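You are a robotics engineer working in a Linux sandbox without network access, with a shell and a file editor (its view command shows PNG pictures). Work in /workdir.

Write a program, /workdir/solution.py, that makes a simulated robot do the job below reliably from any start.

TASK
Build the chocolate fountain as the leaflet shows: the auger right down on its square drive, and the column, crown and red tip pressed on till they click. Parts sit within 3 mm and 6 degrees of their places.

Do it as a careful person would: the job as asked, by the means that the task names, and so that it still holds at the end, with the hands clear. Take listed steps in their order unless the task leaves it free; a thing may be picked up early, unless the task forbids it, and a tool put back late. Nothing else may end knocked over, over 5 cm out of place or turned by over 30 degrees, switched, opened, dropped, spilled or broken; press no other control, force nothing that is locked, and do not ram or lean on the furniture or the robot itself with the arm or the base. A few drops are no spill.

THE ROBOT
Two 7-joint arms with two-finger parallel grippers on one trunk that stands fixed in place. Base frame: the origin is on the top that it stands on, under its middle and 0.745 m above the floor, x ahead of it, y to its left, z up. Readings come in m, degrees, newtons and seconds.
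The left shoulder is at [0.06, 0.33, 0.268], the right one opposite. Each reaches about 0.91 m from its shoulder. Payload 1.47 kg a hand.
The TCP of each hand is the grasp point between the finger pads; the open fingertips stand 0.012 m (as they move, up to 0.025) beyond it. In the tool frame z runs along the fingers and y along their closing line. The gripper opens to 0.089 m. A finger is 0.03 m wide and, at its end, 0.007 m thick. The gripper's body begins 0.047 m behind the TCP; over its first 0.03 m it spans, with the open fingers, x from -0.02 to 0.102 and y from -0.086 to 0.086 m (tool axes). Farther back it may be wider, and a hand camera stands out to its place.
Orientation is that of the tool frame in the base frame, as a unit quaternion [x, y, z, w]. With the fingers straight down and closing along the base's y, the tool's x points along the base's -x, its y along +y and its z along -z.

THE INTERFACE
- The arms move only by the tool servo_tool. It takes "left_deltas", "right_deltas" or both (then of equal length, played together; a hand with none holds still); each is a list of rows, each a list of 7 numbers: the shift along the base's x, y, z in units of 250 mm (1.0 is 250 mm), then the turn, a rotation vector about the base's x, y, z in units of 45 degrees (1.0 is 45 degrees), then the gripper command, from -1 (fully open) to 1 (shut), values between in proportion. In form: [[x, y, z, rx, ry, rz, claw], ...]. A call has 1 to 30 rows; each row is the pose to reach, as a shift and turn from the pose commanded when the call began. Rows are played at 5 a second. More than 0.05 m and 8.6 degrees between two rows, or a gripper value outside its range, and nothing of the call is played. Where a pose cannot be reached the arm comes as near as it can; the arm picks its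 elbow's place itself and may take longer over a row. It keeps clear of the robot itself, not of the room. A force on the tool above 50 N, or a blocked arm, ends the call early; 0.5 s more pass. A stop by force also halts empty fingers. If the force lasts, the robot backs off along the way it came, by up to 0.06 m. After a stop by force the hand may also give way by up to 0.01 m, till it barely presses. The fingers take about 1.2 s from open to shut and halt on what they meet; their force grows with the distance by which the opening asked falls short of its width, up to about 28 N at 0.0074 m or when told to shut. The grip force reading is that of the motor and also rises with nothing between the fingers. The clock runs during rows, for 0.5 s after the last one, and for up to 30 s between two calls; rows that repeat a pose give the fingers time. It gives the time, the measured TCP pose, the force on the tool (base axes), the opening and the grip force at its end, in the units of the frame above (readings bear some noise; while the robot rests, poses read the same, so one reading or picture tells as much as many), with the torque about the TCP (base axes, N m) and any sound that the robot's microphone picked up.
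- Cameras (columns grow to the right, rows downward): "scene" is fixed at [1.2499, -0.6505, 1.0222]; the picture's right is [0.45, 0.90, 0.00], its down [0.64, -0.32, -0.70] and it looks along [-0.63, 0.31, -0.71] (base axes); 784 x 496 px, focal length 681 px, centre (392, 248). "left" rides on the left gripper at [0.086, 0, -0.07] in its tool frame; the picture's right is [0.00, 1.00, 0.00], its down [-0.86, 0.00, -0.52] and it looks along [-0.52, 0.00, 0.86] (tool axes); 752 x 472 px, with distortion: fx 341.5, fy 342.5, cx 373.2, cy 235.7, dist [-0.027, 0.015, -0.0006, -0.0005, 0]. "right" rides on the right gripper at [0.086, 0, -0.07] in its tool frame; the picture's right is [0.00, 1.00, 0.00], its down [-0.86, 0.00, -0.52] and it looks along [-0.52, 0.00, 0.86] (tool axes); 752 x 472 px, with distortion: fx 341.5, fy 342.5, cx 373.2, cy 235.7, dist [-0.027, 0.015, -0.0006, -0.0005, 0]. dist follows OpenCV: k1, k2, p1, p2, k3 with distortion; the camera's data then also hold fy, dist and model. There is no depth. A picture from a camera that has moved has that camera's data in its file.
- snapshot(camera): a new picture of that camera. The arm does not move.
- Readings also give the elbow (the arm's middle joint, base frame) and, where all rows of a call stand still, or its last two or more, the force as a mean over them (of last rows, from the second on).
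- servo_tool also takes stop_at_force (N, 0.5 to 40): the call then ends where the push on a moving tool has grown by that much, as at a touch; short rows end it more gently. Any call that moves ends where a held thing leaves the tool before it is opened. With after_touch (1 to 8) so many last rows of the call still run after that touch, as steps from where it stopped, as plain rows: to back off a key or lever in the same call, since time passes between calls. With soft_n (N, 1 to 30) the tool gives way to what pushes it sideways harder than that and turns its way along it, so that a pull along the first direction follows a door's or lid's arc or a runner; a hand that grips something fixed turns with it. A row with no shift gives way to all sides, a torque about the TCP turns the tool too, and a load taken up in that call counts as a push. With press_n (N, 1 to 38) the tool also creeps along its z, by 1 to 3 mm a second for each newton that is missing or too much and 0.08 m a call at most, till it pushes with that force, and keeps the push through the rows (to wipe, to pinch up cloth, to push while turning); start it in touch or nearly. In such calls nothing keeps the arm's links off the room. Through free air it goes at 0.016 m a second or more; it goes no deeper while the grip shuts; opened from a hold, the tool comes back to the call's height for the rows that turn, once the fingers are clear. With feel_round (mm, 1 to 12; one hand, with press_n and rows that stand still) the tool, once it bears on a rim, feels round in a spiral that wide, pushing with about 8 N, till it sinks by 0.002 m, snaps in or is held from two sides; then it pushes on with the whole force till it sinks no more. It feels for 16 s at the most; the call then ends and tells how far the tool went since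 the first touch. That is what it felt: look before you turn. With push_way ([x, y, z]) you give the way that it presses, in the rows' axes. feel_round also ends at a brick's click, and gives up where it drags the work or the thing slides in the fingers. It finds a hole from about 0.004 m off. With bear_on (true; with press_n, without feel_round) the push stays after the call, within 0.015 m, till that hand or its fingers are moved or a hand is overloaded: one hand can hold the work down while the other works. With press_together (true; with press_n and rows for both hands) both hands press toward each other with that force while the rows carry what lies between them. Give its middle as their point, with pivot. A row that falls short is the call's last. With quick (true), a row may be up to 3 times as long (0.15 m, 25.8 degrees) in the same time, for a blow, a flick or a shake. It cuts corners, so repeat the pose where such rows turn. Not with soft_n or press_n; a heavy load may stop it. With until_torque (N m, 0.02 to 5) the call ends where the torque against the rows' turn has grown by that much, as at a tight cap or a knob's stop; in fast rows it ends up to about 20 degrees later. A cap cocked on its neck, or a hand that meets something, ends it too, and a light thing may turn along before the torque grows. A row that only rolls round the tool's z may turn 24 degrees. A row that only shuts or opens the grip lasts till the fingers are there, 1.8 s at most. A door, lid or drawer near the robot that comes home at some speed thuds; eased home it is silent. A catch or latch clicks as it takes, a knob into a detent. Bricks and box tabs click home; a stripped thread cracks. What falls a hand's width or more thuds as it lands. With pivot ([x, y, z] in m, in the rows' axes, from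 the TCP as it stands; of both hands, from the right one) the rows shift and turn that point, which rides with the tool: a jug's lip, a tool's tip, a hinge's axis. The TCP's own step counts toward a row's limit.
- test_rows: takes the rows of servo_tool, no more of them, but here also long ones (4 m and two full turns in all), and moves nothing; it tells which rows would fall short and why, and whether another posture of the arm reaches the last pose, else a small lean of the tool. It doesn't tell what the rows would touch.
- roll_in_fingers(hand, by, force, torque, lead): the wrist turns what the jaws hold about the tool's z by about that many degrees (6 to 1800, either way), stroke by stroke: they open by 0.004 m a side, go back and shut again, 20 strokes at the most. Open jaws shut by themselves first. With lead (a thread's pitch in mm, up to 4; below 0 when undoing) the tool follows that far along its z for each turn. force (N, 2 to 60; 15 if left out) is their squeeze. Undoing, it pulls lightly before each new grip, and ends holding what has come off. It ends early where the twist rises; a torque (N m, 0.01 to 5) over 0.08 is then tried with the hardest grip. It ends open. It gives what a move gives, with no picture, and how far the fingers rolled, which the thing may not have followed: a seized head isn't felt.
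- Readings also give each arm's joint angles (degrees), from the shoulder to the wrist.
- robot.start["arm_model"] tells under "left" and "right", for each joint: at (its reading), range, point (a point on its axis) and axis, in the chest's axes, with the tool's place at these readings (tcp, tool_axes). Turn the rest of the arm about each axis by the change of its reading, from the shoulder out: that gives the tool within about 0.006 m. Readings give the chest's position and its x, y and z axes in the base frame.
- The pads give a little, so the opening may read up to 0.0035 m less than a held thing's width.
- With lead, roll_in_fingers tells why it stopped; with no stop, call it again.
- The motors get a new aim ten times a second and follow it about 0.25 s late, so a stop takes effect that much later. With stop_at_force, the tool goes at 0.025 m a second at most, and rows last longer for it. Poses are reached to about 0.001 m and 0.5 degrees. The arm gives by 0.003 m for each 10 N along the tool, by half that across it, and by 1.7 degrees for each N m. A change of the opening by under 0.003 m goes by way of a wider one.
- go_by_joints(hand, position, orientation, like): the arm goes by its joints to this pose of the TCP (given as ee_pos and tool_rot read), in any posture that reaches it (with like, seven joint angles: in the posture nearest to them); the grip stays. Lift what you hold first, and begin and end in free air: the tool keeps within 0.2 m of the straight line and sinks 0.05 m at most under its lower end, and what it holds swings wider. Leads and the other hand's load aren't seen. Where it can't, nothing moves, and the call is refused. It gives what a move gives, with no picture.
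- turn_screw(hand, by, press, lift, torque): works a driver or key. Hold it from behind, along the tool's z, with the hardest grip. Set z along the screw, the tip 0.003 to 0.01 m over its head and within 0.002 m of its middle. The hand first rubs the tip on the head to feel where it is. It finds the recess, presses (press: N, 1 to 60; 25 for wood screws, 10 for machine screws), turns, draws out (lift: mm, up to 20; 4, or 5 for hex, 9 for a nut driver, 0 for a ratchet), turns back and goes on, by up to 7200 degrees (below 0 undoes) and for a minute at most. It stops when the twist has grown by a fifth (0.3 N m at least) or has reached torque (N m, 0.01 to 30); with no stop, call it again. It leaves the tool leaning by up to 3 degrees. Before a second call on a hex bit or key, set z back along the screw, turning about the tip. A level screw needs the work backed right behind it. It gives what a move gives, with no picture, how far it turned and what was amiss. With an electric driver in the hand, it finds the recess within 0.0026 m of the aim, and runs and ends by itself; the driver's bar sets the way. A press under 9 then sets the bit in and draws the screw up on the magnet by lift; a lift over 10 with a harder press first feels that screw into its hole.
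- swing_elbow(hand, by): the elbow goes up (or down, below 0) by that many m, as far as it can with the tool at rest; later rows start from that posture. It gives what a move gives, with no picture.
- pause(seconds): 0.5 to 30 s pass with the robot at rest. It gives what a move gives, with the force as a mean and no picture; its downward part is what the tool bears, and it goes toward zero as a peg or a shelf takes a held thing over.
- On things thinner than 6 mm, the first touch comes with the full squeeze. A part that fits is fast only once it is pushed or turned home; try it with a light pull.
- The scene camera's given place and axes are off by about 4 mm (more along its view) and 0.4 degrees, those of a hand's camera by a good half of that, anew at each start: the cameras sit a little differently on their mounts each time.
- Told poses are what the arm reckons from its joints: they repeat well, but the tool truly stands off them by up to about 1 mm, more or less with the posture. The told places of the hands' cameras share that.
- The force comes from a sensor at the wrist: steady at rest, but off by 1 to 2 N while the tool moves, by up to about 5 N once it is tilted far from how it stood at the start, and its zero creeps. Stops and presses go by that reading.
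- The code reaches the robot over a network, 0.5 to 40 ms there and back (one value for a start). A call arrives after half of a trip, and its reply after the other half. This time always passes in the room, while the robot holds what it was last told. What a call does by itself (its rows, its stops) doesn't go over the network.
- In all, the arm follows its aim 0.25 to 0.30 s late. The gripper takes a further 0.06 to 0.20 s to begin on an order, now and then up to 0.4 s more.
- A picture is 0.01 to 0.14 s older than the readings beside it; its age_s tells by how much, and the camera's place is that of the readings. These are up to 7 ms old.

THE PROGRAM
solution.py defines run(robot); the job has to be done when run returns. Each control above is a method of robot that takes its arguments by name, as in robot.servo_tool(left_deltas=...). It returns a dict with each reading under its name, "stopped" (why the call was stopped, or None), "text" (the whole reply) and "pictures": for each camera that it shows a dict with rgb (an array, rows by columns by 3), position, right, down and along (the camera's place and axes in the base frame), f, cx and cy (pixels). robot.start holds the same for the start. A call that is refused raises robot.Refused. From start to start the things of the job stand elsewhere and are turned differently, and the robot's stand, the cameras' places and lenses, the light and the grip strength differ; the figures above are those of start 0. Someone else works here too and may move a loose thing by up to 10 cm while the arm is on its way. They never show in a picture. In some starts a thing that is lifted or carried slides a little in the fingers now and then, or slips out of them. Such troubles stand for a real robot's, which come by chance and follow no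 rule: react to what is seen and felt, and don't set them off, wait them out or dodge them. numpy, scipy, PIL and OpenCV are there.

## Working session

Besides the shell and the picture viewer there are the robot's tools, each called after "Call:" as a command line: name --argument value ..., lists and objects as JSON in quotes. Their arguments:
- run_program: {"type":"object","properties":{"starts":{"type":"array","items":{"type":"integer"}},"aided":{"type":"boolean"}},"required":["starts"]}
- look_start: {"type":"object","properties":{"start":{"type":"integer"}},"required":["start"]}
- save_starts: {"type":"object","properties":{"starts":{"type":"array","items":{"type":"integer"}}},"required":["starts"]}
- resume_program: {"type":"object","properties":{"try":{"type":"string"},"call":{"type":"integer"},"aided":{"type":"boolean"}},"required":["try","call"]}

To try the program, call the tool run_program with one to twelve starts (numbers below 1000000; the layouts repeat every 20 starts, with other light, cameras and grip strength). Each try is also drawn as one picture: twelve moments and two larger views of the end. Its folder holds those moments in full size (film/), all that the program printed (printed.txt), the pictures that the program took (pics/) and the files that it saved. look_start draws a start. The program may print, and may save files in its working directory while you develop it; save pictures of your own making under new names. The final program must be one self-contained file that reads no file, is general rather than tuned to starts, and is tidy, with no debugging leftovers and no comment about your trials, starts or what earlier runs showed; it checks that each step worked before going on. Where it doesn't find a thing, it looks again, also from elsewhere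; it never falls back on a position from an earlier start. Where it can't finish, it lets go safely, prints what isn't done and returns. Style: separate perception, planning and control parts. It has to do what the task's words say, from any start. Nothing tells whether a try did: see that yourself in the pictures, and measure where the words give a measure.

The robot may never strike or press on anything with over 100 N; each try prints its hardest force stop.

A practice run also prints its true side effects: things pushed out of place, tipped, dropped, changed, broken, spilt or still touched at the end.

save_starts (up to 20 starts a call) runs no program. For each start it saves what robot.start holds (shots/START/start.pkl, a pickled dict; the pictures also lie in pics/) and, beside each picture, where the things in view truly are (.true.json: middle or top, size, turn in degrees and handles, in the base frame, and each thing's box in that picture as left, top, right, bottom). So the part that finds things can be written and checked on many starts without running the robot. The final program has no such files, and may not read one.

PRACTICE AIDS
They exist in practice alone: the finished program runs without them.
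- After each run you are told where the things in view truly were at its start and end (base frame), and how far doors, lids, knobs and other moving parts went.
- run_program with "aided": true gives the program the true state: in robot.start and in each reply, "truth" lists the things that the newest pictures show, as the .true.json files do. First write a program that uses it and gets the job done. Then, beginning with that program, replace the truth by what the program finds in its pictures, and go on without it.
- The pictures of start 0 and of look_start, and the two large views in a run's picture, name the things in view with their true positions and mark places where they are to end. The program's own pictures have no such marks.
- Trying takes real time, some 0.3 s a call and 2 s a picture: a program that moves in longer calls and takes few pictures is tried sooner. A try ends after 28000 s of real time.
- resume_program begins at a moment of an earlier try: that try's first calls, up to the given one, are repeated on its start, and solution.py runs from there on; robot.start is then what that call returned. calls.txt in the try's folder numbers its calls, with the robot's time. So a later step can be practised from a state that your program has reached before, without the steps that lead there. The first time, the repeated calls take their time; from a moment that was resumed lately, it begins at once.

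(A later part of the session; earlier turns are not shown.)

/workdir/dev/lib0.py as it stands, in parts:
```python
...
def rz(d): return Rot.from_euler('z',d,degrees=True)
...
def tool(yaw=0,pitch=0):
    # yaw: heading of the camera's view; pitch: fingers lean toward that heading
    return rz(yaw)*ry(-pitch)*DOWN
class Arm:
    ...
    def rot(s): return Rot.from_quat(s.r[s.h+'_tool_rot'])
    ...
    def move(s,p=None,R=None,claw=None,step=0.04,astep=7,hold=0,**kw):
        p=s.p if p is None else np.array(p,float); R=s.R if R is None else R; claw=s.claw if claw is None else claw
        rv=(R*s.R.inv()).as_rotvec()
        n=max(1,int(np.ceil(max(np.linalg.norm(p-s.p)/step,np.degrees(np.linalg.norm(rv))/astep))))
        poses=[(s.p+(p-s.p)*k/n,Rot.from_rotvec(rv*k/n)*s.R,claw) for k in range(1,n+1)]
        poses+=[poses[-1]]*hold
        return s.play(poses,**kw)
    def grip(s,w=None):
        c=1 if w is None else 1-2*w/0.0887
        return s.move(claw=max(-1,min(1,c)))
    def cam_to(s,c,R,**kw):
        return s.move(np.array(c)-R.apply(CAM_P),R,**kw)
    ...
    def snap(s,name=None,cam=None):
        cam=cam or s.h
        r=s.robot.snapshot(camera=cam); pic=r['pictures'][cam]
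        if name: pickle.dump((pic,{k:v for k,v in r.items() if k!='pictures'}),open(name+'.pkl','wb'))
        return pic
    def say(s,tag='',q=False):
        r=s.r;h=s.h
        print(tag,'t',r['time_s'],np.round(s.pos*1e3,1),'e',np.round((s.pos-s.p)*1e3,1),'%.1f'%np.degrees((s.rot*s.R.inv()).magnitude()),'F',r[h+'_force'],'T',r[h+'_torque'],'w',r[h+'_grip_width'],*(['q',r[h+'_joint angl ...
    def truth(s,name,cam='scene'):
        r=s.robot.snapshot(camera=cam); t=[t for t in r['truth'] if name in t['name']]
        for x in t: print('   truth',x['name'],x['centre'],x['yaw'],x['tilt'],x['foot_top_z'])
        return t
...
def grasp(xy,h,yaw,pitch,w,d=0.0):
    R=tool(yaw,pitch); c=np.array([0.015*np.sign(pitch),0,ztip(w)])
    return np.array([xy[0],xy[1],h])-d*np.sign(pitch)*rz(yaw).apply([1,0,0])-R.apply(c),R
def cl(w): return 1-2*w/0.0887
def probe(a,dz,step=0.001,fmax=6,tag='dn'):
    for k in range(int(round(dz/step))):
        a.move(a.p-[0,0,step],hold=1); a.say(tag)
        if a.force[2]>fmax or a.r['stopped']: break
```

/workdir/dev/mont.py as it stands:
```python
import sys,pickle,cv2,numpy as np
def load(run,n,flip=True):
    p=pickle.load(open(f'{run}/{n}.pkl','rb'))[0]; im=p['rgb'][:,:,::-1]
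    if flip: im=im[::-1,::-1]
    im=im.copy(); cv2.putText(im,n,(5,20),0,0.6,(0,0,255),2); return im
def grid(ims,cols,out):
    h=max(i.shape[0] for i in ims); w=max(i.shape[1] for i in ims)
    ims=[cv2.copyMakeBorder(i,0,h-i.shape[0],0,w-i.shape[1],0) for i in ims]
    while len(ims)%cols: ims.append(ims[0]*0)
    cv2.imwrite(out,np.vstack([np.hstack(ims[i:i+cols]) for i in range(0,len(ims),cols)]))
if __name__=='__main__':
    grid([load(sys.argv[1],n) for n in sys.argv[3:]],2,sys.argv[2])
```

```bash
cd /workdir; head -42 runs/007_start7/printed.txt | cut -c1-330 | grep -v "0.152, -0.122\|0.81, -0.163"; python3 dev/mont.py runs/007_start7 tmp/a.png tw_pre brown1_at brown1_over brown1_seat large_over large_seat; grep -n "" runs/007_start7/calls.txt | sed -n '80,140p' | awk '{printf "%s %s %s; ",$1,$2,$4}'
```

```text
grip t 98.6 [ 490.5 -254.4  263.6] e [0.2 0.3 0.2] 0.4 F [0.1, -0.2, 0.5] T [0.03, -0.01, 0.0] w 0.0079 q [-22.0, -8.9, 30.1, 119.4, 4.9, 68.1, 75.6]  
tw t 100.1 [ 491.1 -254.2  263.6] e [0. 0. 0.] 0.0 F [0.3, 0.3, 5.0] T [-0.05, -0.01, 0.0] w 0.0079  
   truth white auger [0.49, -0.255, 0.153] -11.0 0 [0.064, 0.242]
tw t 101.5 [ 490.7 -254.6  263.5] e [0. 0. 0.] 0.0 F [0.2, 0.3, 3.6] T [-0.03, 0.02, 0.04] w 0.0076  
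   truth white auger [0.49, -0.255, 0.153] -12.0 0 [0.064, 0.242]
tw t 102.8 [ 490.7 -254.7  263.4] e [0. 0. 0.] 0.0 F [0.1, 0.0, 3.9] T [0.04, 0.01, 0.08] w 0.0079  
   truth white auger [0.49, -0.255, 0.153] -13.0 0 [0.064, 0.242]
tw t 104.4 [ 491.1 -254.2  263.2] e [0. 0. 0.] 0.0 F [-0.2, -0.1, 3.8] T [0.04, 0.04, 0.06] w 0.0079  
   truth white auger [0.49, -0.255, 0.153] -14.0 0 [0.064, 0.242]
tw t 105.7 [ 490.6 -254.6  263. ] e [0. 0. 0.] 0.0 F [0.3, 0.2, 4.0] T [0.02, 0.02, 0.04] w 0.0079  
   truth white auger [0.49, -0.255, 0.153] -13.0 0 [0.064, 0.242]
tw t 107.1 [ 491.1 -254.4  262.8] e [0. 0. 0.] 0.0 F [0.2, -0.1, 5.3] T [0.03, 0.04, 0.06] w 0.0076  
   truth white auger [0.49, -0.255, 0.153] -13.0 0 [0.064, 0.242]
tw t 108.4 [ 491.2 -255.1  262.7] e [0. 0. 0.] 0.0 F [0.2, 0.2, 3.9] T [0.04, 0.06, 0.08] w 0.0079  
   truth white auger [0.49, -0.255, 0.153] -14.0 0 [0.064, 0.242]
tw t 109.8 [ 491.  -255.   262.6] e [0. 0. 0.] 0.0 F [0.1, 0.3, 3.6] T [0.03, 0.03, 0.07] w 0.0079  
   truth white auger [0.49, -0.255, 0.153] -14.0 0 [0.064, 0.242]
tw t 111.1 [ 491.2 -255.   262.4] e [0. 0. 0.] 0.0 F [0.0, 0.0, 3.9] T [0.01, 0.04, 0.03] w 0.0079  
   truth white auger [0.49, -0.255, 0.153] -13.0 0 [0.064, 0.242]
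tw t 112.7 [ 491.7 -254.7  262.4] e [0. 0. 0.] 0.0 F [0.0, 0.1, 5.6] T [0.02, 0.05, 0.05] w 0.0076  
   truth white auger [0.491, -0.255, 0.153] -13.0 0 [0.064, 0.242]
press t 114.2 [ 492.  -254.8  262.4] e [0. 0. 0.] 0.0 F [-0.5, 0.1, 8.3] T [0.07, 0.03, 0.04] w 0.0076  
   truth white auger [0.491, -0.255, 0.153] -13.0 1 [0.064, 0.242]
turn t 116.8 [ 491.9 -254.6  262.1] e [0. 0. 0.] 0.0 F [0.0, -0.1, 6.8] T [-0.01, -0.01, 0.05] w 0.0079  
   truth white auger [0.491, -0.255, 0.153] -13.0 0 [0.064, 0.242]
   truth white auger [0.49, -0.255, 0.153] -10.0 0 [0.064, 0.242]
brown1 at t 128.4 [ 355.4 -296.7   35. ] e [0. 0. 0.] 0.0 F [0.0, 0.5, 0.1] T [-0.07, 0.01, -0.02] w 0.0664 q [-9.7, 5.0, -7.3, 153.7, 54.9, 51.9, 26.7]  
grip t 130.2 [ 357.  -298.3   37.7] e [ 1.6 -1.6  2.7] 0.6 F [-0.1, -1.3, 8.4] T [-0.08, 0.11, 0.03] w 0.0416  
up t 132.3 [ 356.9 -297.1   88.9] e [-0.1 -0.4 -0.2] 0.3 F [-0.1, 1.1, 0.0] T [-0.12, 0.01, -0.03] w 0.0416  
over t 138.1 [ 489.4 -262.1  274.5] e [ 0.4  0.2 -0.6] 0.4 F [0.1, 1.0, -0.2] T [-0.1, 0.03, -0.02] w 0.0416 q [-9.0, -10.4, -1.5, 128.1, 44.9, 69.7, 70.4]  
   truth brown spacer [0.49, -0.253, 0.256] 165.0 0 [0.246, 0.265]
 t 139.9 [ 489.  -262.2  260.3] e [0.  0.1 0.2] 0.3 F [0.1, 0.7, 0.1] T [-0.09, 0.03, -0.02] w 0.0416  
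seat t 141.1 [ 489.5 -262.3  252.8] e [0. 0. 0.] 0.0 F [0.1, 0.1, 0.0] T [-0.07, 0.02, -0.02] w 0.0416 q [-8.8, -9.0, -1.4, 130.0, 46.0, 67.2, 68.0] stopped in row 3 (right hand): the force on the tool changed by as much as was asked; the commanded pose now l 
   truth brown spacer [0.49, -0.253, 0.234] 165.0 1 [0.225, 0.243]
open t 142.3 [ 489.5 -262.2  252.9] e [0.  0.1 0.1] 0.1 F [0.2, 0.3, 0.4] T [-0.06, 0.04, -0.01] w 0.0547  {'heard': 'thud'}
away t 145.1 [ 484.1 -292.1  300.1] e [-0.2 -0.3  0.1] 0.1 F [0.3, 0.5, 0.0] T [-0.05, 0.04, 0.0] w 0.0547  
   truth brown spacer [0.49, -0.254, 0.093] 166.0 0 [0.084, 0.102]
80:80 92.0 servo_tool; 81:81 93.0 pause; 82:82 95.5 servo_tool; 83:83 95.5 snapshot; 84:84 97.3 servo_tool; 85:85 97.3 snapshot; 86:86 98.6 servo_tool; 87:87 100.1 servo_tool; 88:88 100.1 snapshot; 89:89 101.5 servo_tool; 90:90 101.5 snapshot; 91:91 102.8 servo_tool; 92:92 102.8 snapshot; 93:93 104.4 servo_tool; 94:94 104.4 snapshot; 95:95 105.7 servo_tool; 96:96 105.7 snapshot; 97:97 107.1 servo_tool; 98:98 107.1 snapshot; 99:99 108.4 servo_tool; 100:100 108.4 snapshot; 101:101 109.8 servo_tool; 102:102 109.8 snapshot; 103:103 111.1 servo_tool; 104:104 111.1 snapshot; 105:105 112.7 servo_tool; 106:106 112.7 snapshot; 107:107 114.2 servo_tool; 108:108 114.2 snapshot; 109:109 116.8 servo_tool; 110:110 116.8 snapshot; 111:111 118.3 servo_tool; 112:112 119.5 servo_tool; 113:113 119.5 snapshot; 114:114 119.5 snapshot; 115:115 120.2 servo_tool; 116:116 123.2 servo_tool; 117:117 125.3 servo_tool; 118:118 125.3 snapshot; 119:119 128.4 servo_tool; 120:120 128.4 snapshot; 121:121 130.2 servo_tool; 122:122 132.3 servo_tool; 123:123 132.3 snapshot; 124:124 135.1 servo_tool; 125:125 137.0 servo_tool; 126:126 138.1 servo_tool; 127:127 138.1 snapshot; 128:128 138.1 snapshot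; 129:129 139.9 servo_tool; 130:130 139.9 snapshot; 131:131 141.1 servo_tool; 132:132 141.1 snapshot; 133:133 141.1 snapshot; 134:134 142.3 servo_tool; 135:135 143.6 servo_tool; 136:136 145.1 servo_tool; 137:137 145.1 snapshot; 138:138 145.1 snapshot; 139:139 145.9 servo_tool; 140:140 149.4 servo_tool; 
```

View /workdir/tmp/a.png

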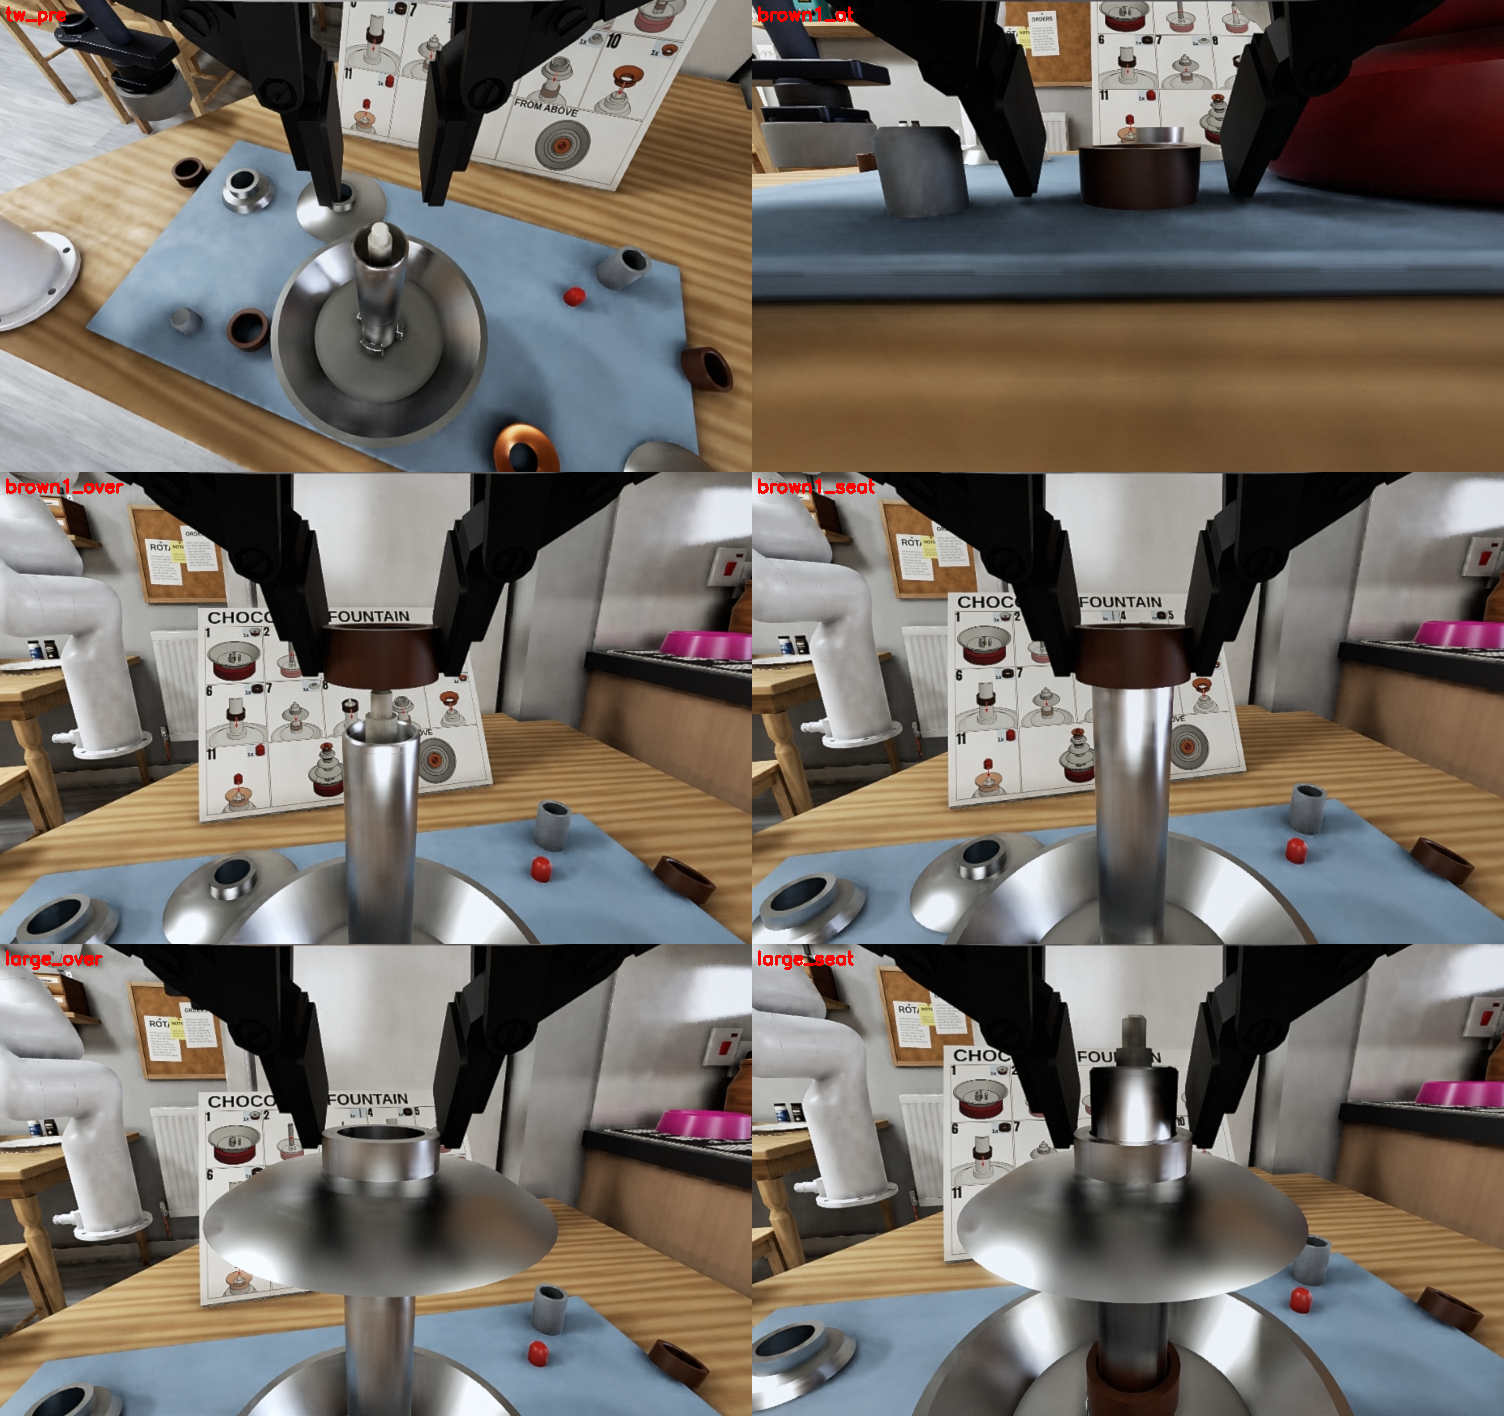

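```bash
cd /workdir; tail -3 runs/007_start7/calls.txt; cat dev/lib0.py > solution.py; cat >> solution.py <<'E'
def run(robot):
    robot.start=robot.pause(seconds=0.5); a=Arm(robot,'right'); a.claw=cl(0.054)
    B=np.array([0.4903,-0.2547])
    def ring(name,c,h,yaw,w,seat,z0,th=42,d=0.003):
        p,R=grasp(c,h,yaw,th,w,d)
        a.move([a.p[0],a.p[1],0.32]); a.move([p[0],p[1],0.32],R,claw=cl(w+0.024)); a.move(p+[0,0,0.05],hold=2); a.snap(name+'_pre')
        a.move(p,step=0.005,hold=2,stop_at_force=4); a.say(name+' at',1); a.snap(name+'_at'); a.grip(); a.say('grip')
        a.move(p+[0,0,0.05],step=0.01,hold=2); a.say('up'); a.snap(name+'_up'); 
        a.move([p[0],p[1],0.29],step=0.02)
        p,R=grasp(B,0.246+h-z0,45,th,w,d)
        a.move(p+[0,0,0.01],R,step=0.02); a.move(p,hold=2); a.say('over',1); a.snap(name+'_over'); a.truth(name[:5])
        a.move(p-[0,0,0.016],step=0.005,hold=2); a.say(); a.snap(name+'_near')
        for k in range(4):
            a.move(a.p-[0,0,0.003],step=0.001,hold=1); a.say('in')
        a.move(claw=cl(w-0.002),hold=2); a.say('light'); print(a.r['right_gripper_force']); a.truth(name[:5])
        z=p[2]-(0.246-seat)
        for k in range(3):
            a.move(a.p-[0,0,(a.p[2]-z)/(3-k)],step=0.005,soft_n=2,stop_at_force=8); a.say('soft'); print(a.rot.as_rotvec()); a.truth(name[:5])
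        a.snap(name+'_seat')
        a.grip(w+0.012); a.say('open')
        a.move(a.p+[0,0,0.004]-rz(45).apply([0.03,0,0]),step=0.01); a.move([a.p[0],a.p[1],0.3],step=0.02,hold=2); a.say('away'); a.snap(name+'_done'); a.truth(name[:5])
    ring('small',[0.252,-0.125],0.0255,120,0.042,0.128,0.010)
    def top(name,c,h,yaw,w,seat,z0,wo,off):
        p,R=grasp(c,h,yaw,0,w)
        a.move([a.p[0],a.p[1],0.32]); a.move([p[0],p[1],0.32],R,claw=cl(wo)); a.move(p+[0,0,0.05],hold=2); a.snap(name+'_pre')
        a.move(p,step=0.005,hold=2,stop_at_force=4); a.say(name+' at',1); a.snap(name+'_at'); a.grip(); a.say('grip')
        a.move(p+[0,0,0.05],step=0.01,hold=2); a.say('up'); a.snap(name+'_up'); 
        a.move([p[0],p[1],0.30],step=0.02)
        p,R=grasp(B+off,0.250+h-z0,45,0,w)
        a.move(p+[0,0,0.01],R,step=0.02); a.move(p,hold=2); a.say('over',1); a.snap(name+'_over'); a.truth(name)
        a.move(p-[0,0,0.250-seat-0.012],step=0.005,hold=2); a.say(); a.snap(name+'_near')
        probe(a,0.021,0.0015,12); a.truth(name)
        a.grip(wo); a.move(a.p+[0,0,0.04],step=0.01,hold=2); a.snap(name+'_done'); a.truth(name)
    top('crown',[0.645,-0.305],0.016,100,0.056,0.218,0.010,0.075,np.array([0.001,0]))
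    top('tip',[0.678,-0.13],0.015,45,0.018,0.232,0.010,0.04,np.array([0.001,0]))
    a.move(a.p+[0,0,0.03]); a.cam_to([0.40,-0.40,0.22],tool(60,45),hold=2); a.snap('final')
E
```

```text
160 175.0 s servo_tool
161 175.0 s snapshot
162 175.0 s snapshot
```

Call:
resume_program --try "007_start7" --call 160 --aided true

```text
start 7: the program ran to its end; ended at 293 s after 107 calls; force stops 0; side effects: none; picture: runs/008_start7/film.png
truly, at the start (base frame, m): white auger middle [0.72, -0.085, 0.099], turned 0.0 degrees; brown spacer middle [0.357, -0.289, 0.019], turned 175.0 degrees; large fountain tier middle [0.38, -0.1, 0.023], turned 0.0 degrees; brown spacer middle [0.152, -0.122, 0.009], turned 85.0 degrees; medium fountain tier middle [0.781, -0.291, 0.023], turned -108.0 degrees; brown spacer middle [0.81, -0.163, 0.016], turned -92.0 degrees; small fountain tier middle [0.252, -0.125, 0.023], turned 174.0 degrees; fountain column middle [0.311, -0.235, 0.091], turned -174.0 degrees; copper crown middle [0.645, -0.305, 0.019], turned 0.0 degrees; red auger tip middle [0.678, -0.13, 0.02], turned 45.0 degrees; chocolate fountain leaflet middle [0.511, 0.141, 0.133], turned 4.0 degrees; chocolate fountain base middle [0.49, -0.255, 0.052], turned 0.0 degrees; blue party board middle [0.49, -0.195, 0.028], turned 0.0 degrees
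truly, at the end (base frame, m): brown spacer middle [0.49, -0.255, 0.093], turned 163.0 degrees; large fountain tier middle [0.49, -0.255, 0.115], turned -103.0 degrees; brown spacer middle [0.152, -0.122, 0.009], turned 85.0 degrees; medium fountain tier middle [0.781, -0.291, 0.023], turned -108.0 degrees; brown spacer middle [0.81, -0.163, 0.016], turned -92.0 degrees; small fountain tier middle [0.281, -0.142, 0.023], turned 148.0 degrees; fountain column middle [0.49, -0.255, 0.145], turned -179.0 degrees; copper crown middle [0.49, -0.255, 0.227], turned -59.0 degrees; red auger tip middle [0.491, -0.255, 0.242], turned 44.0 degrees; chocolate fountain base middle [0.49, -0.255, 0.052], turned 0.0 degrees; blue party board middle [0.49, -0.195, 0.028], turned 0.0 degrees; chocolate fountain leaflet middle [0.511, 0.141, 0.133], turned 4.0 degrees
T [0.04, 0.07, 0.01] w 0.0544  
   truth copper crown [0.493, -0.254, 0.227] -58.0 1 [0.217, 0.237]
   truth copper crown [0.49, -0.255, 0.227] -59.0 0 [0.218, 0.236]
tip at t 262.2 [ 678.7 -130.    40.1] e [0. 0. 0.] 0.0 F [0.1, -0.1, 0.8] T [0.01, 0.0, -0.01] w 0.04 q [17.1, 47.7, 1.1, 78.5, -0.8, 53.9, 153.3]  
grip t 263.6 [ 678.7 -130.    40. ] e [ 0.   0.  -0.1] 0.0 F [0.1, 0.1, 0.6] T [-0.01, 0.01, 0.0] w 0.018  
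up t 265.5 [ 678.  -130.4   90.1] e [ 0.  -0.4  0.1] 0.0 F [0.0, 0.1, 0.6] T [-0.02, -0.01, -0.01] w 0.018  
over t 272.3 [ 490.5 -254.5  279.7] e [-0.8  0.2 -0.3] 0.1 F [0.0, 0.4, 0.4] T [-0.06, -0.01, -0.01] w 0.018 q [11.8, -7.8, -1.8, 116.9, -0.2, 71.0, 145.0]  
   truth red auger tip [0.49, -0.255, 0.26] 45.0 1 [0.25, 0.27]
 t 273.7 [ 490.9 -254.7  274. ] e [-0.4  0.   0. ] 0.1 F [-0.1, -0.2, 0.5] T [0.03, -0.02, 0.0] w 0.018  
dn t 274.6 [ 490.8 -254.7  272.5] e [-0.5  0.   0. ] 0.1 F [-0.2, -0.3, 0.4] T [0.04, -0.04, -0.01] w 0.018  
dn t 275.6 [ 490.6 -254.6  270.7] e [-0.7  0.1 -0.3] 0.1 F [-0.1, 0.0, 0.7] T [0.0, -0.03, 0.0] w 0.018  
dn t 276.5 [ 490.8 -254.7  270. ] e [-0.5  0.   0.5] 0.1 F [-0.1, 0.1, 1.7] T [-0.02, -0.02, 0.0] w 0.018  
dn t 277.4 [ 490.9 -254.6  269. ] e [-0.4  0.1  1. ] 0.1 F [-0.1, -0.1, 3.1] T [0.01, -0.03, 0.0] w 0.018  
dn t 278.4 [ 491.  -254.6  267.8] e [-0.3  0.1  1.3] 0.1 F [-0.2, -0.2, 3.2] T [0.03, -0.04, 0.0] w 0.018  
dn t 279.3 [ 491.5 -254.7  267.1] e [0.2 0.  2.1] 0.1 F [-0.1, -0.4, 5.2] T [0.04, 0.01, 0.0] w 0.018  
dn t 280.2 [ 491.3 -255.   266.6] e [ 0.  -0.3  3.1] 0.3 F [-0.1, -0.2, 5.8] T [0.03, 0.01, 0.0] w 0.018  
dn t 281.2 [ 491.9 -254.9  265.9] e [ 0.6 -0.2  3.9] 0.3 F [-0.5, -0.1, 7.1] T [0.03, -0.04, 0.0] w 0.018  
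dn t 282.1 [ 491.7 -254.5  263.2] e [0.4 0.2 2.7] 0.1 F [0.1, 0.0, 5.3] T [-0.02, 0.06, 0.0] w 0.018  
dn t 283.0 [ 491.3 -254.7  262.4] e [0.  0.  3.4] 0.3 F [0.0, 0.1, 6.7] T [-0.02, 0.02, 0.0] w 0.018  
dn t 284.0 [ 491.3 -254.1  260.4] e [0.  0.6 2.9] 0.3 F [0.1, -0.2, 6.5] T [0.02, 0.04, 0.0] w 0.018  {'heard': 'snap'}
dn t 284.9 [ 491.8 -255.   260.3] e [ 0.5 -0.3  4.3] 0.3 F [-0.2, 0.2, 7.4] T [-0.01, 0.04, 0.0] w 0.018  
dn t 285.8 [ 492.3 -254.6  260.3] e [1.  0.1 5.8] 0.3 F [-0.2, -0.4, 10.7] T [0.07, 0.06, 0.0] w 0.018  
dn t 286.8 [ 492.6 -254.7  260.1] e [1.3 0.  7.1] 0.5 F [-0.3, 0.0, 12.1] T [0.02, 0.09, -0.01] w 0.018  
   truth red auger tip [0.492, -0.255, 0.242] 44.0 1 [0.232, 0.252]
   truth red auger tip [0.491, -0.255, 0.242] 44.0 1 [0.232, 0.252]
```

```bash
cd /workdir; ls; ls dev runs; cat dev/lib0.py; echo ------; cat dev/kin.py
```

```text
dev
pics
runs
shots
solution.py
start0
tmp
dev:
geo.py
kin.py
lib0.py
mont.py
vis0.py

runs:
002_start1
003_start0
004_start0
005_start7
006_start7
007_start7
008_start7
import numpy as np, cv2, pickle, time
from scipy.spatial.transform import Rotation as Rot, Slerp
DOWN = Rot.from_quat([0,1,0,0])
CAM_P=np.array([0.086,0,-0.07])
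def rz(d): return Rot.from_euler('z',d,degrees=True)
def ry(d): return Rot.from_euler('y',d,degrees=True)
def rx(d): return Rot.from_euler('x',d,degrees=True)
def tool(yaw=0,pitch=0):
    # yaw: heading of the camera's view; pitch: fingers lean toward that heading
    return rz(yaw)*ry(-pitch)*DOWN
class Arm:
    def __init__(s,robot,hand):
        s.robot=robot; s.h=hand; s.r=robot.start; s.sync(); s.claw=-1
        w=s.r[hand+'_grip_width']; s.claw=-1 if w>0.085 else 1
    def sync(s):
        s.p=np.array(s.r[s.h+'_ee_pos']); s.R=Rot.from_quat(s.r[s.h+'_tool_rot'])
    @property
    def pos(s): return np.array(s.r[s.h+'_ee_pos'])
    @property
    def rot(s): return Rot.from_quat(s.r[s.h+'_tool_rot'])
    @property
    def force(s): return np.array(s.r[s.h+'_force'])
    @property
    def width(s): return s.r[s.h+'_grip_width']
    def rows(s,poses):
        return [list(map(float,list((p-s.p)/0.25)+list((R*s.R.inv()).as_rotvec()/np.radians(45))+[c])) for p,R,c in poses]
    def play(s,poses,**kw):
        for i in range(0,len(poses),30):
            ch=poses[i:i+30]
            s.r=s.robot.servo_tool(**{s.h+'_deltas':s.rows(ch)},**kw)
            s.p,s.R,s.claw=ch[-1]
            if s.r['stopped'] or kw:
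                s.sync()
                if s.r['stopped']: break
        return s.r
    def move(s,p=None,R=None,claw=None,step=0.04,astep=7,hold=0,**kw):
        p=s.p if p is None else np.array(p,float); R=s.R if R is None else R; claw=s.claw if claw is None else claw
        rv=(R*s.R.inv()).as_rotvec()
        n=max(1,int(np.ceil(max(np.linalg.norm(p-s.p)/step,np.degrees(np.linalg.norm(rv))/astep))))
        poses=[(s.p+(p-s.p)*k/n,Rot.from_rotvec(rv*k/n)*s.R,claw) for k in range(1,n+1)]
        poses+=[poses[-1]]*hold
        return s.play(poses,**kw)
    def grip(s,w=None):
        c=1 if w is None else 1-2*w/0.0887
        return s.move(claw=max(-1,min(1,c)))
    def cam_to(s,c,R,**kw):
        return s.move(np.array(c)-R.apply(CAM_P),R,**kw)
    def look_at(s,target,dist,R,**kw):
        along=R.apply([-0.517,0,0.856])
        return s.cam_to(np.array(target)-along*dist,R,**kw)
    def snap(s,name=None,cam=None):
        cam=cam or s.h
        r=s.robot.snapshot(camera=cam); pic=r['pictures'][cam]
        if name: pickle.dump((pic,{k:v for k,v in r.items() if k!='pictures'}),open(name+'.pkl','wb'))
        return pic
    def say(s,tag='',q=False):
        r=s.r;h=s.h
        print(tag,'t',r['time_s'],np.round(s.pos*1e3,1),'e',np.round((s.pos-s.p)*1e3,1),'%.1f'%np.degrees((s.rot*s.R.inv()).magnitude()),'F',r[h+'_force'],'T',r[h+'_torque'],'w',r[h+'_grip_width'],*(['q',r[h+'_joint angles']] if q else []),(r['stopped'] or '')[:110],{k:v for k,v in r.items() if not k.startswith(('left','right','chest','stopped')) and k not in('text','pictures','time_s','stopped','truth','arm_model')} or '')
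    def truth(s,name,cam='scene'):
        r=s.robot.snapshot(camera=cam); t=[t for t in r['truth'] if name in t['name']]
        for x in t: print('   truth',x['name'],x['centre'],x['yaw'],x['tilt'],x['foot_top_z'])
        return t
def ztip(w): return 0.012-0.042+np.sqrt(0.055**2-(w/2-0.0089)**2)
def grasp(xy,h,yaw,pitch,w,d=0.0):
    R=tool(yaw,pitch); c=np.array([0.015*np.sign(pitch),0,ztip(w)])
    return np.array([xy[0],xy[1],h])-d*np.sign(pitch)*rz(yaw).apply([1,0,0])-R.apply(c),R
def cl(w): return 1-2*w/0.0887
def probe(a,dz,step=0.001,fmax=6,tag='dn'):
    for k in range(int(round(dz/step))):
        a.move(a.p-[0,0,step],hold=1); a.say(tag)
        if a.force[2]>fmax or a.r['stopped']: break
------
import numpy as np
from scipy.spatial.transform import Rotation as Rot
class Kin:
    def __init__(s,start,hand):
        m=start['arm_model'][hand]
        C=np.array(start['chest axes']).T; o=np.array(start['chest position'])
        s.q0=np.radians(m['at']); s.lim=np.radians(m['range'])
        s.pt=np.array(m['point'])@C.T+o; s.ax=np.array(m['axis'])@C.T; s.ax/=np.linalg.norm(s.ax,axis=1)[:,None]
        s.tcp=C@np.array(m['tcp'])+o; s.R0=C@np.array(m['tool_axes']).T
    def fk(s,q):
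        R=np.eye(3); t=np.zeros(3); P=[];A=[]
        for i in range(7):
            P.append(R@s.pt[i]+t); A.append(R@s.ax[i])
            Ri=Rot.from_rotvec(s.ax[i]*(q[i]-s.q0[i])).as_matrix()
            t=t+R@(s.pt[i]-Ri@s.pt[i]); R=R@Ri
        return R@s.tcp+t,R@s.R0,np.array(P),np.array(A)
```

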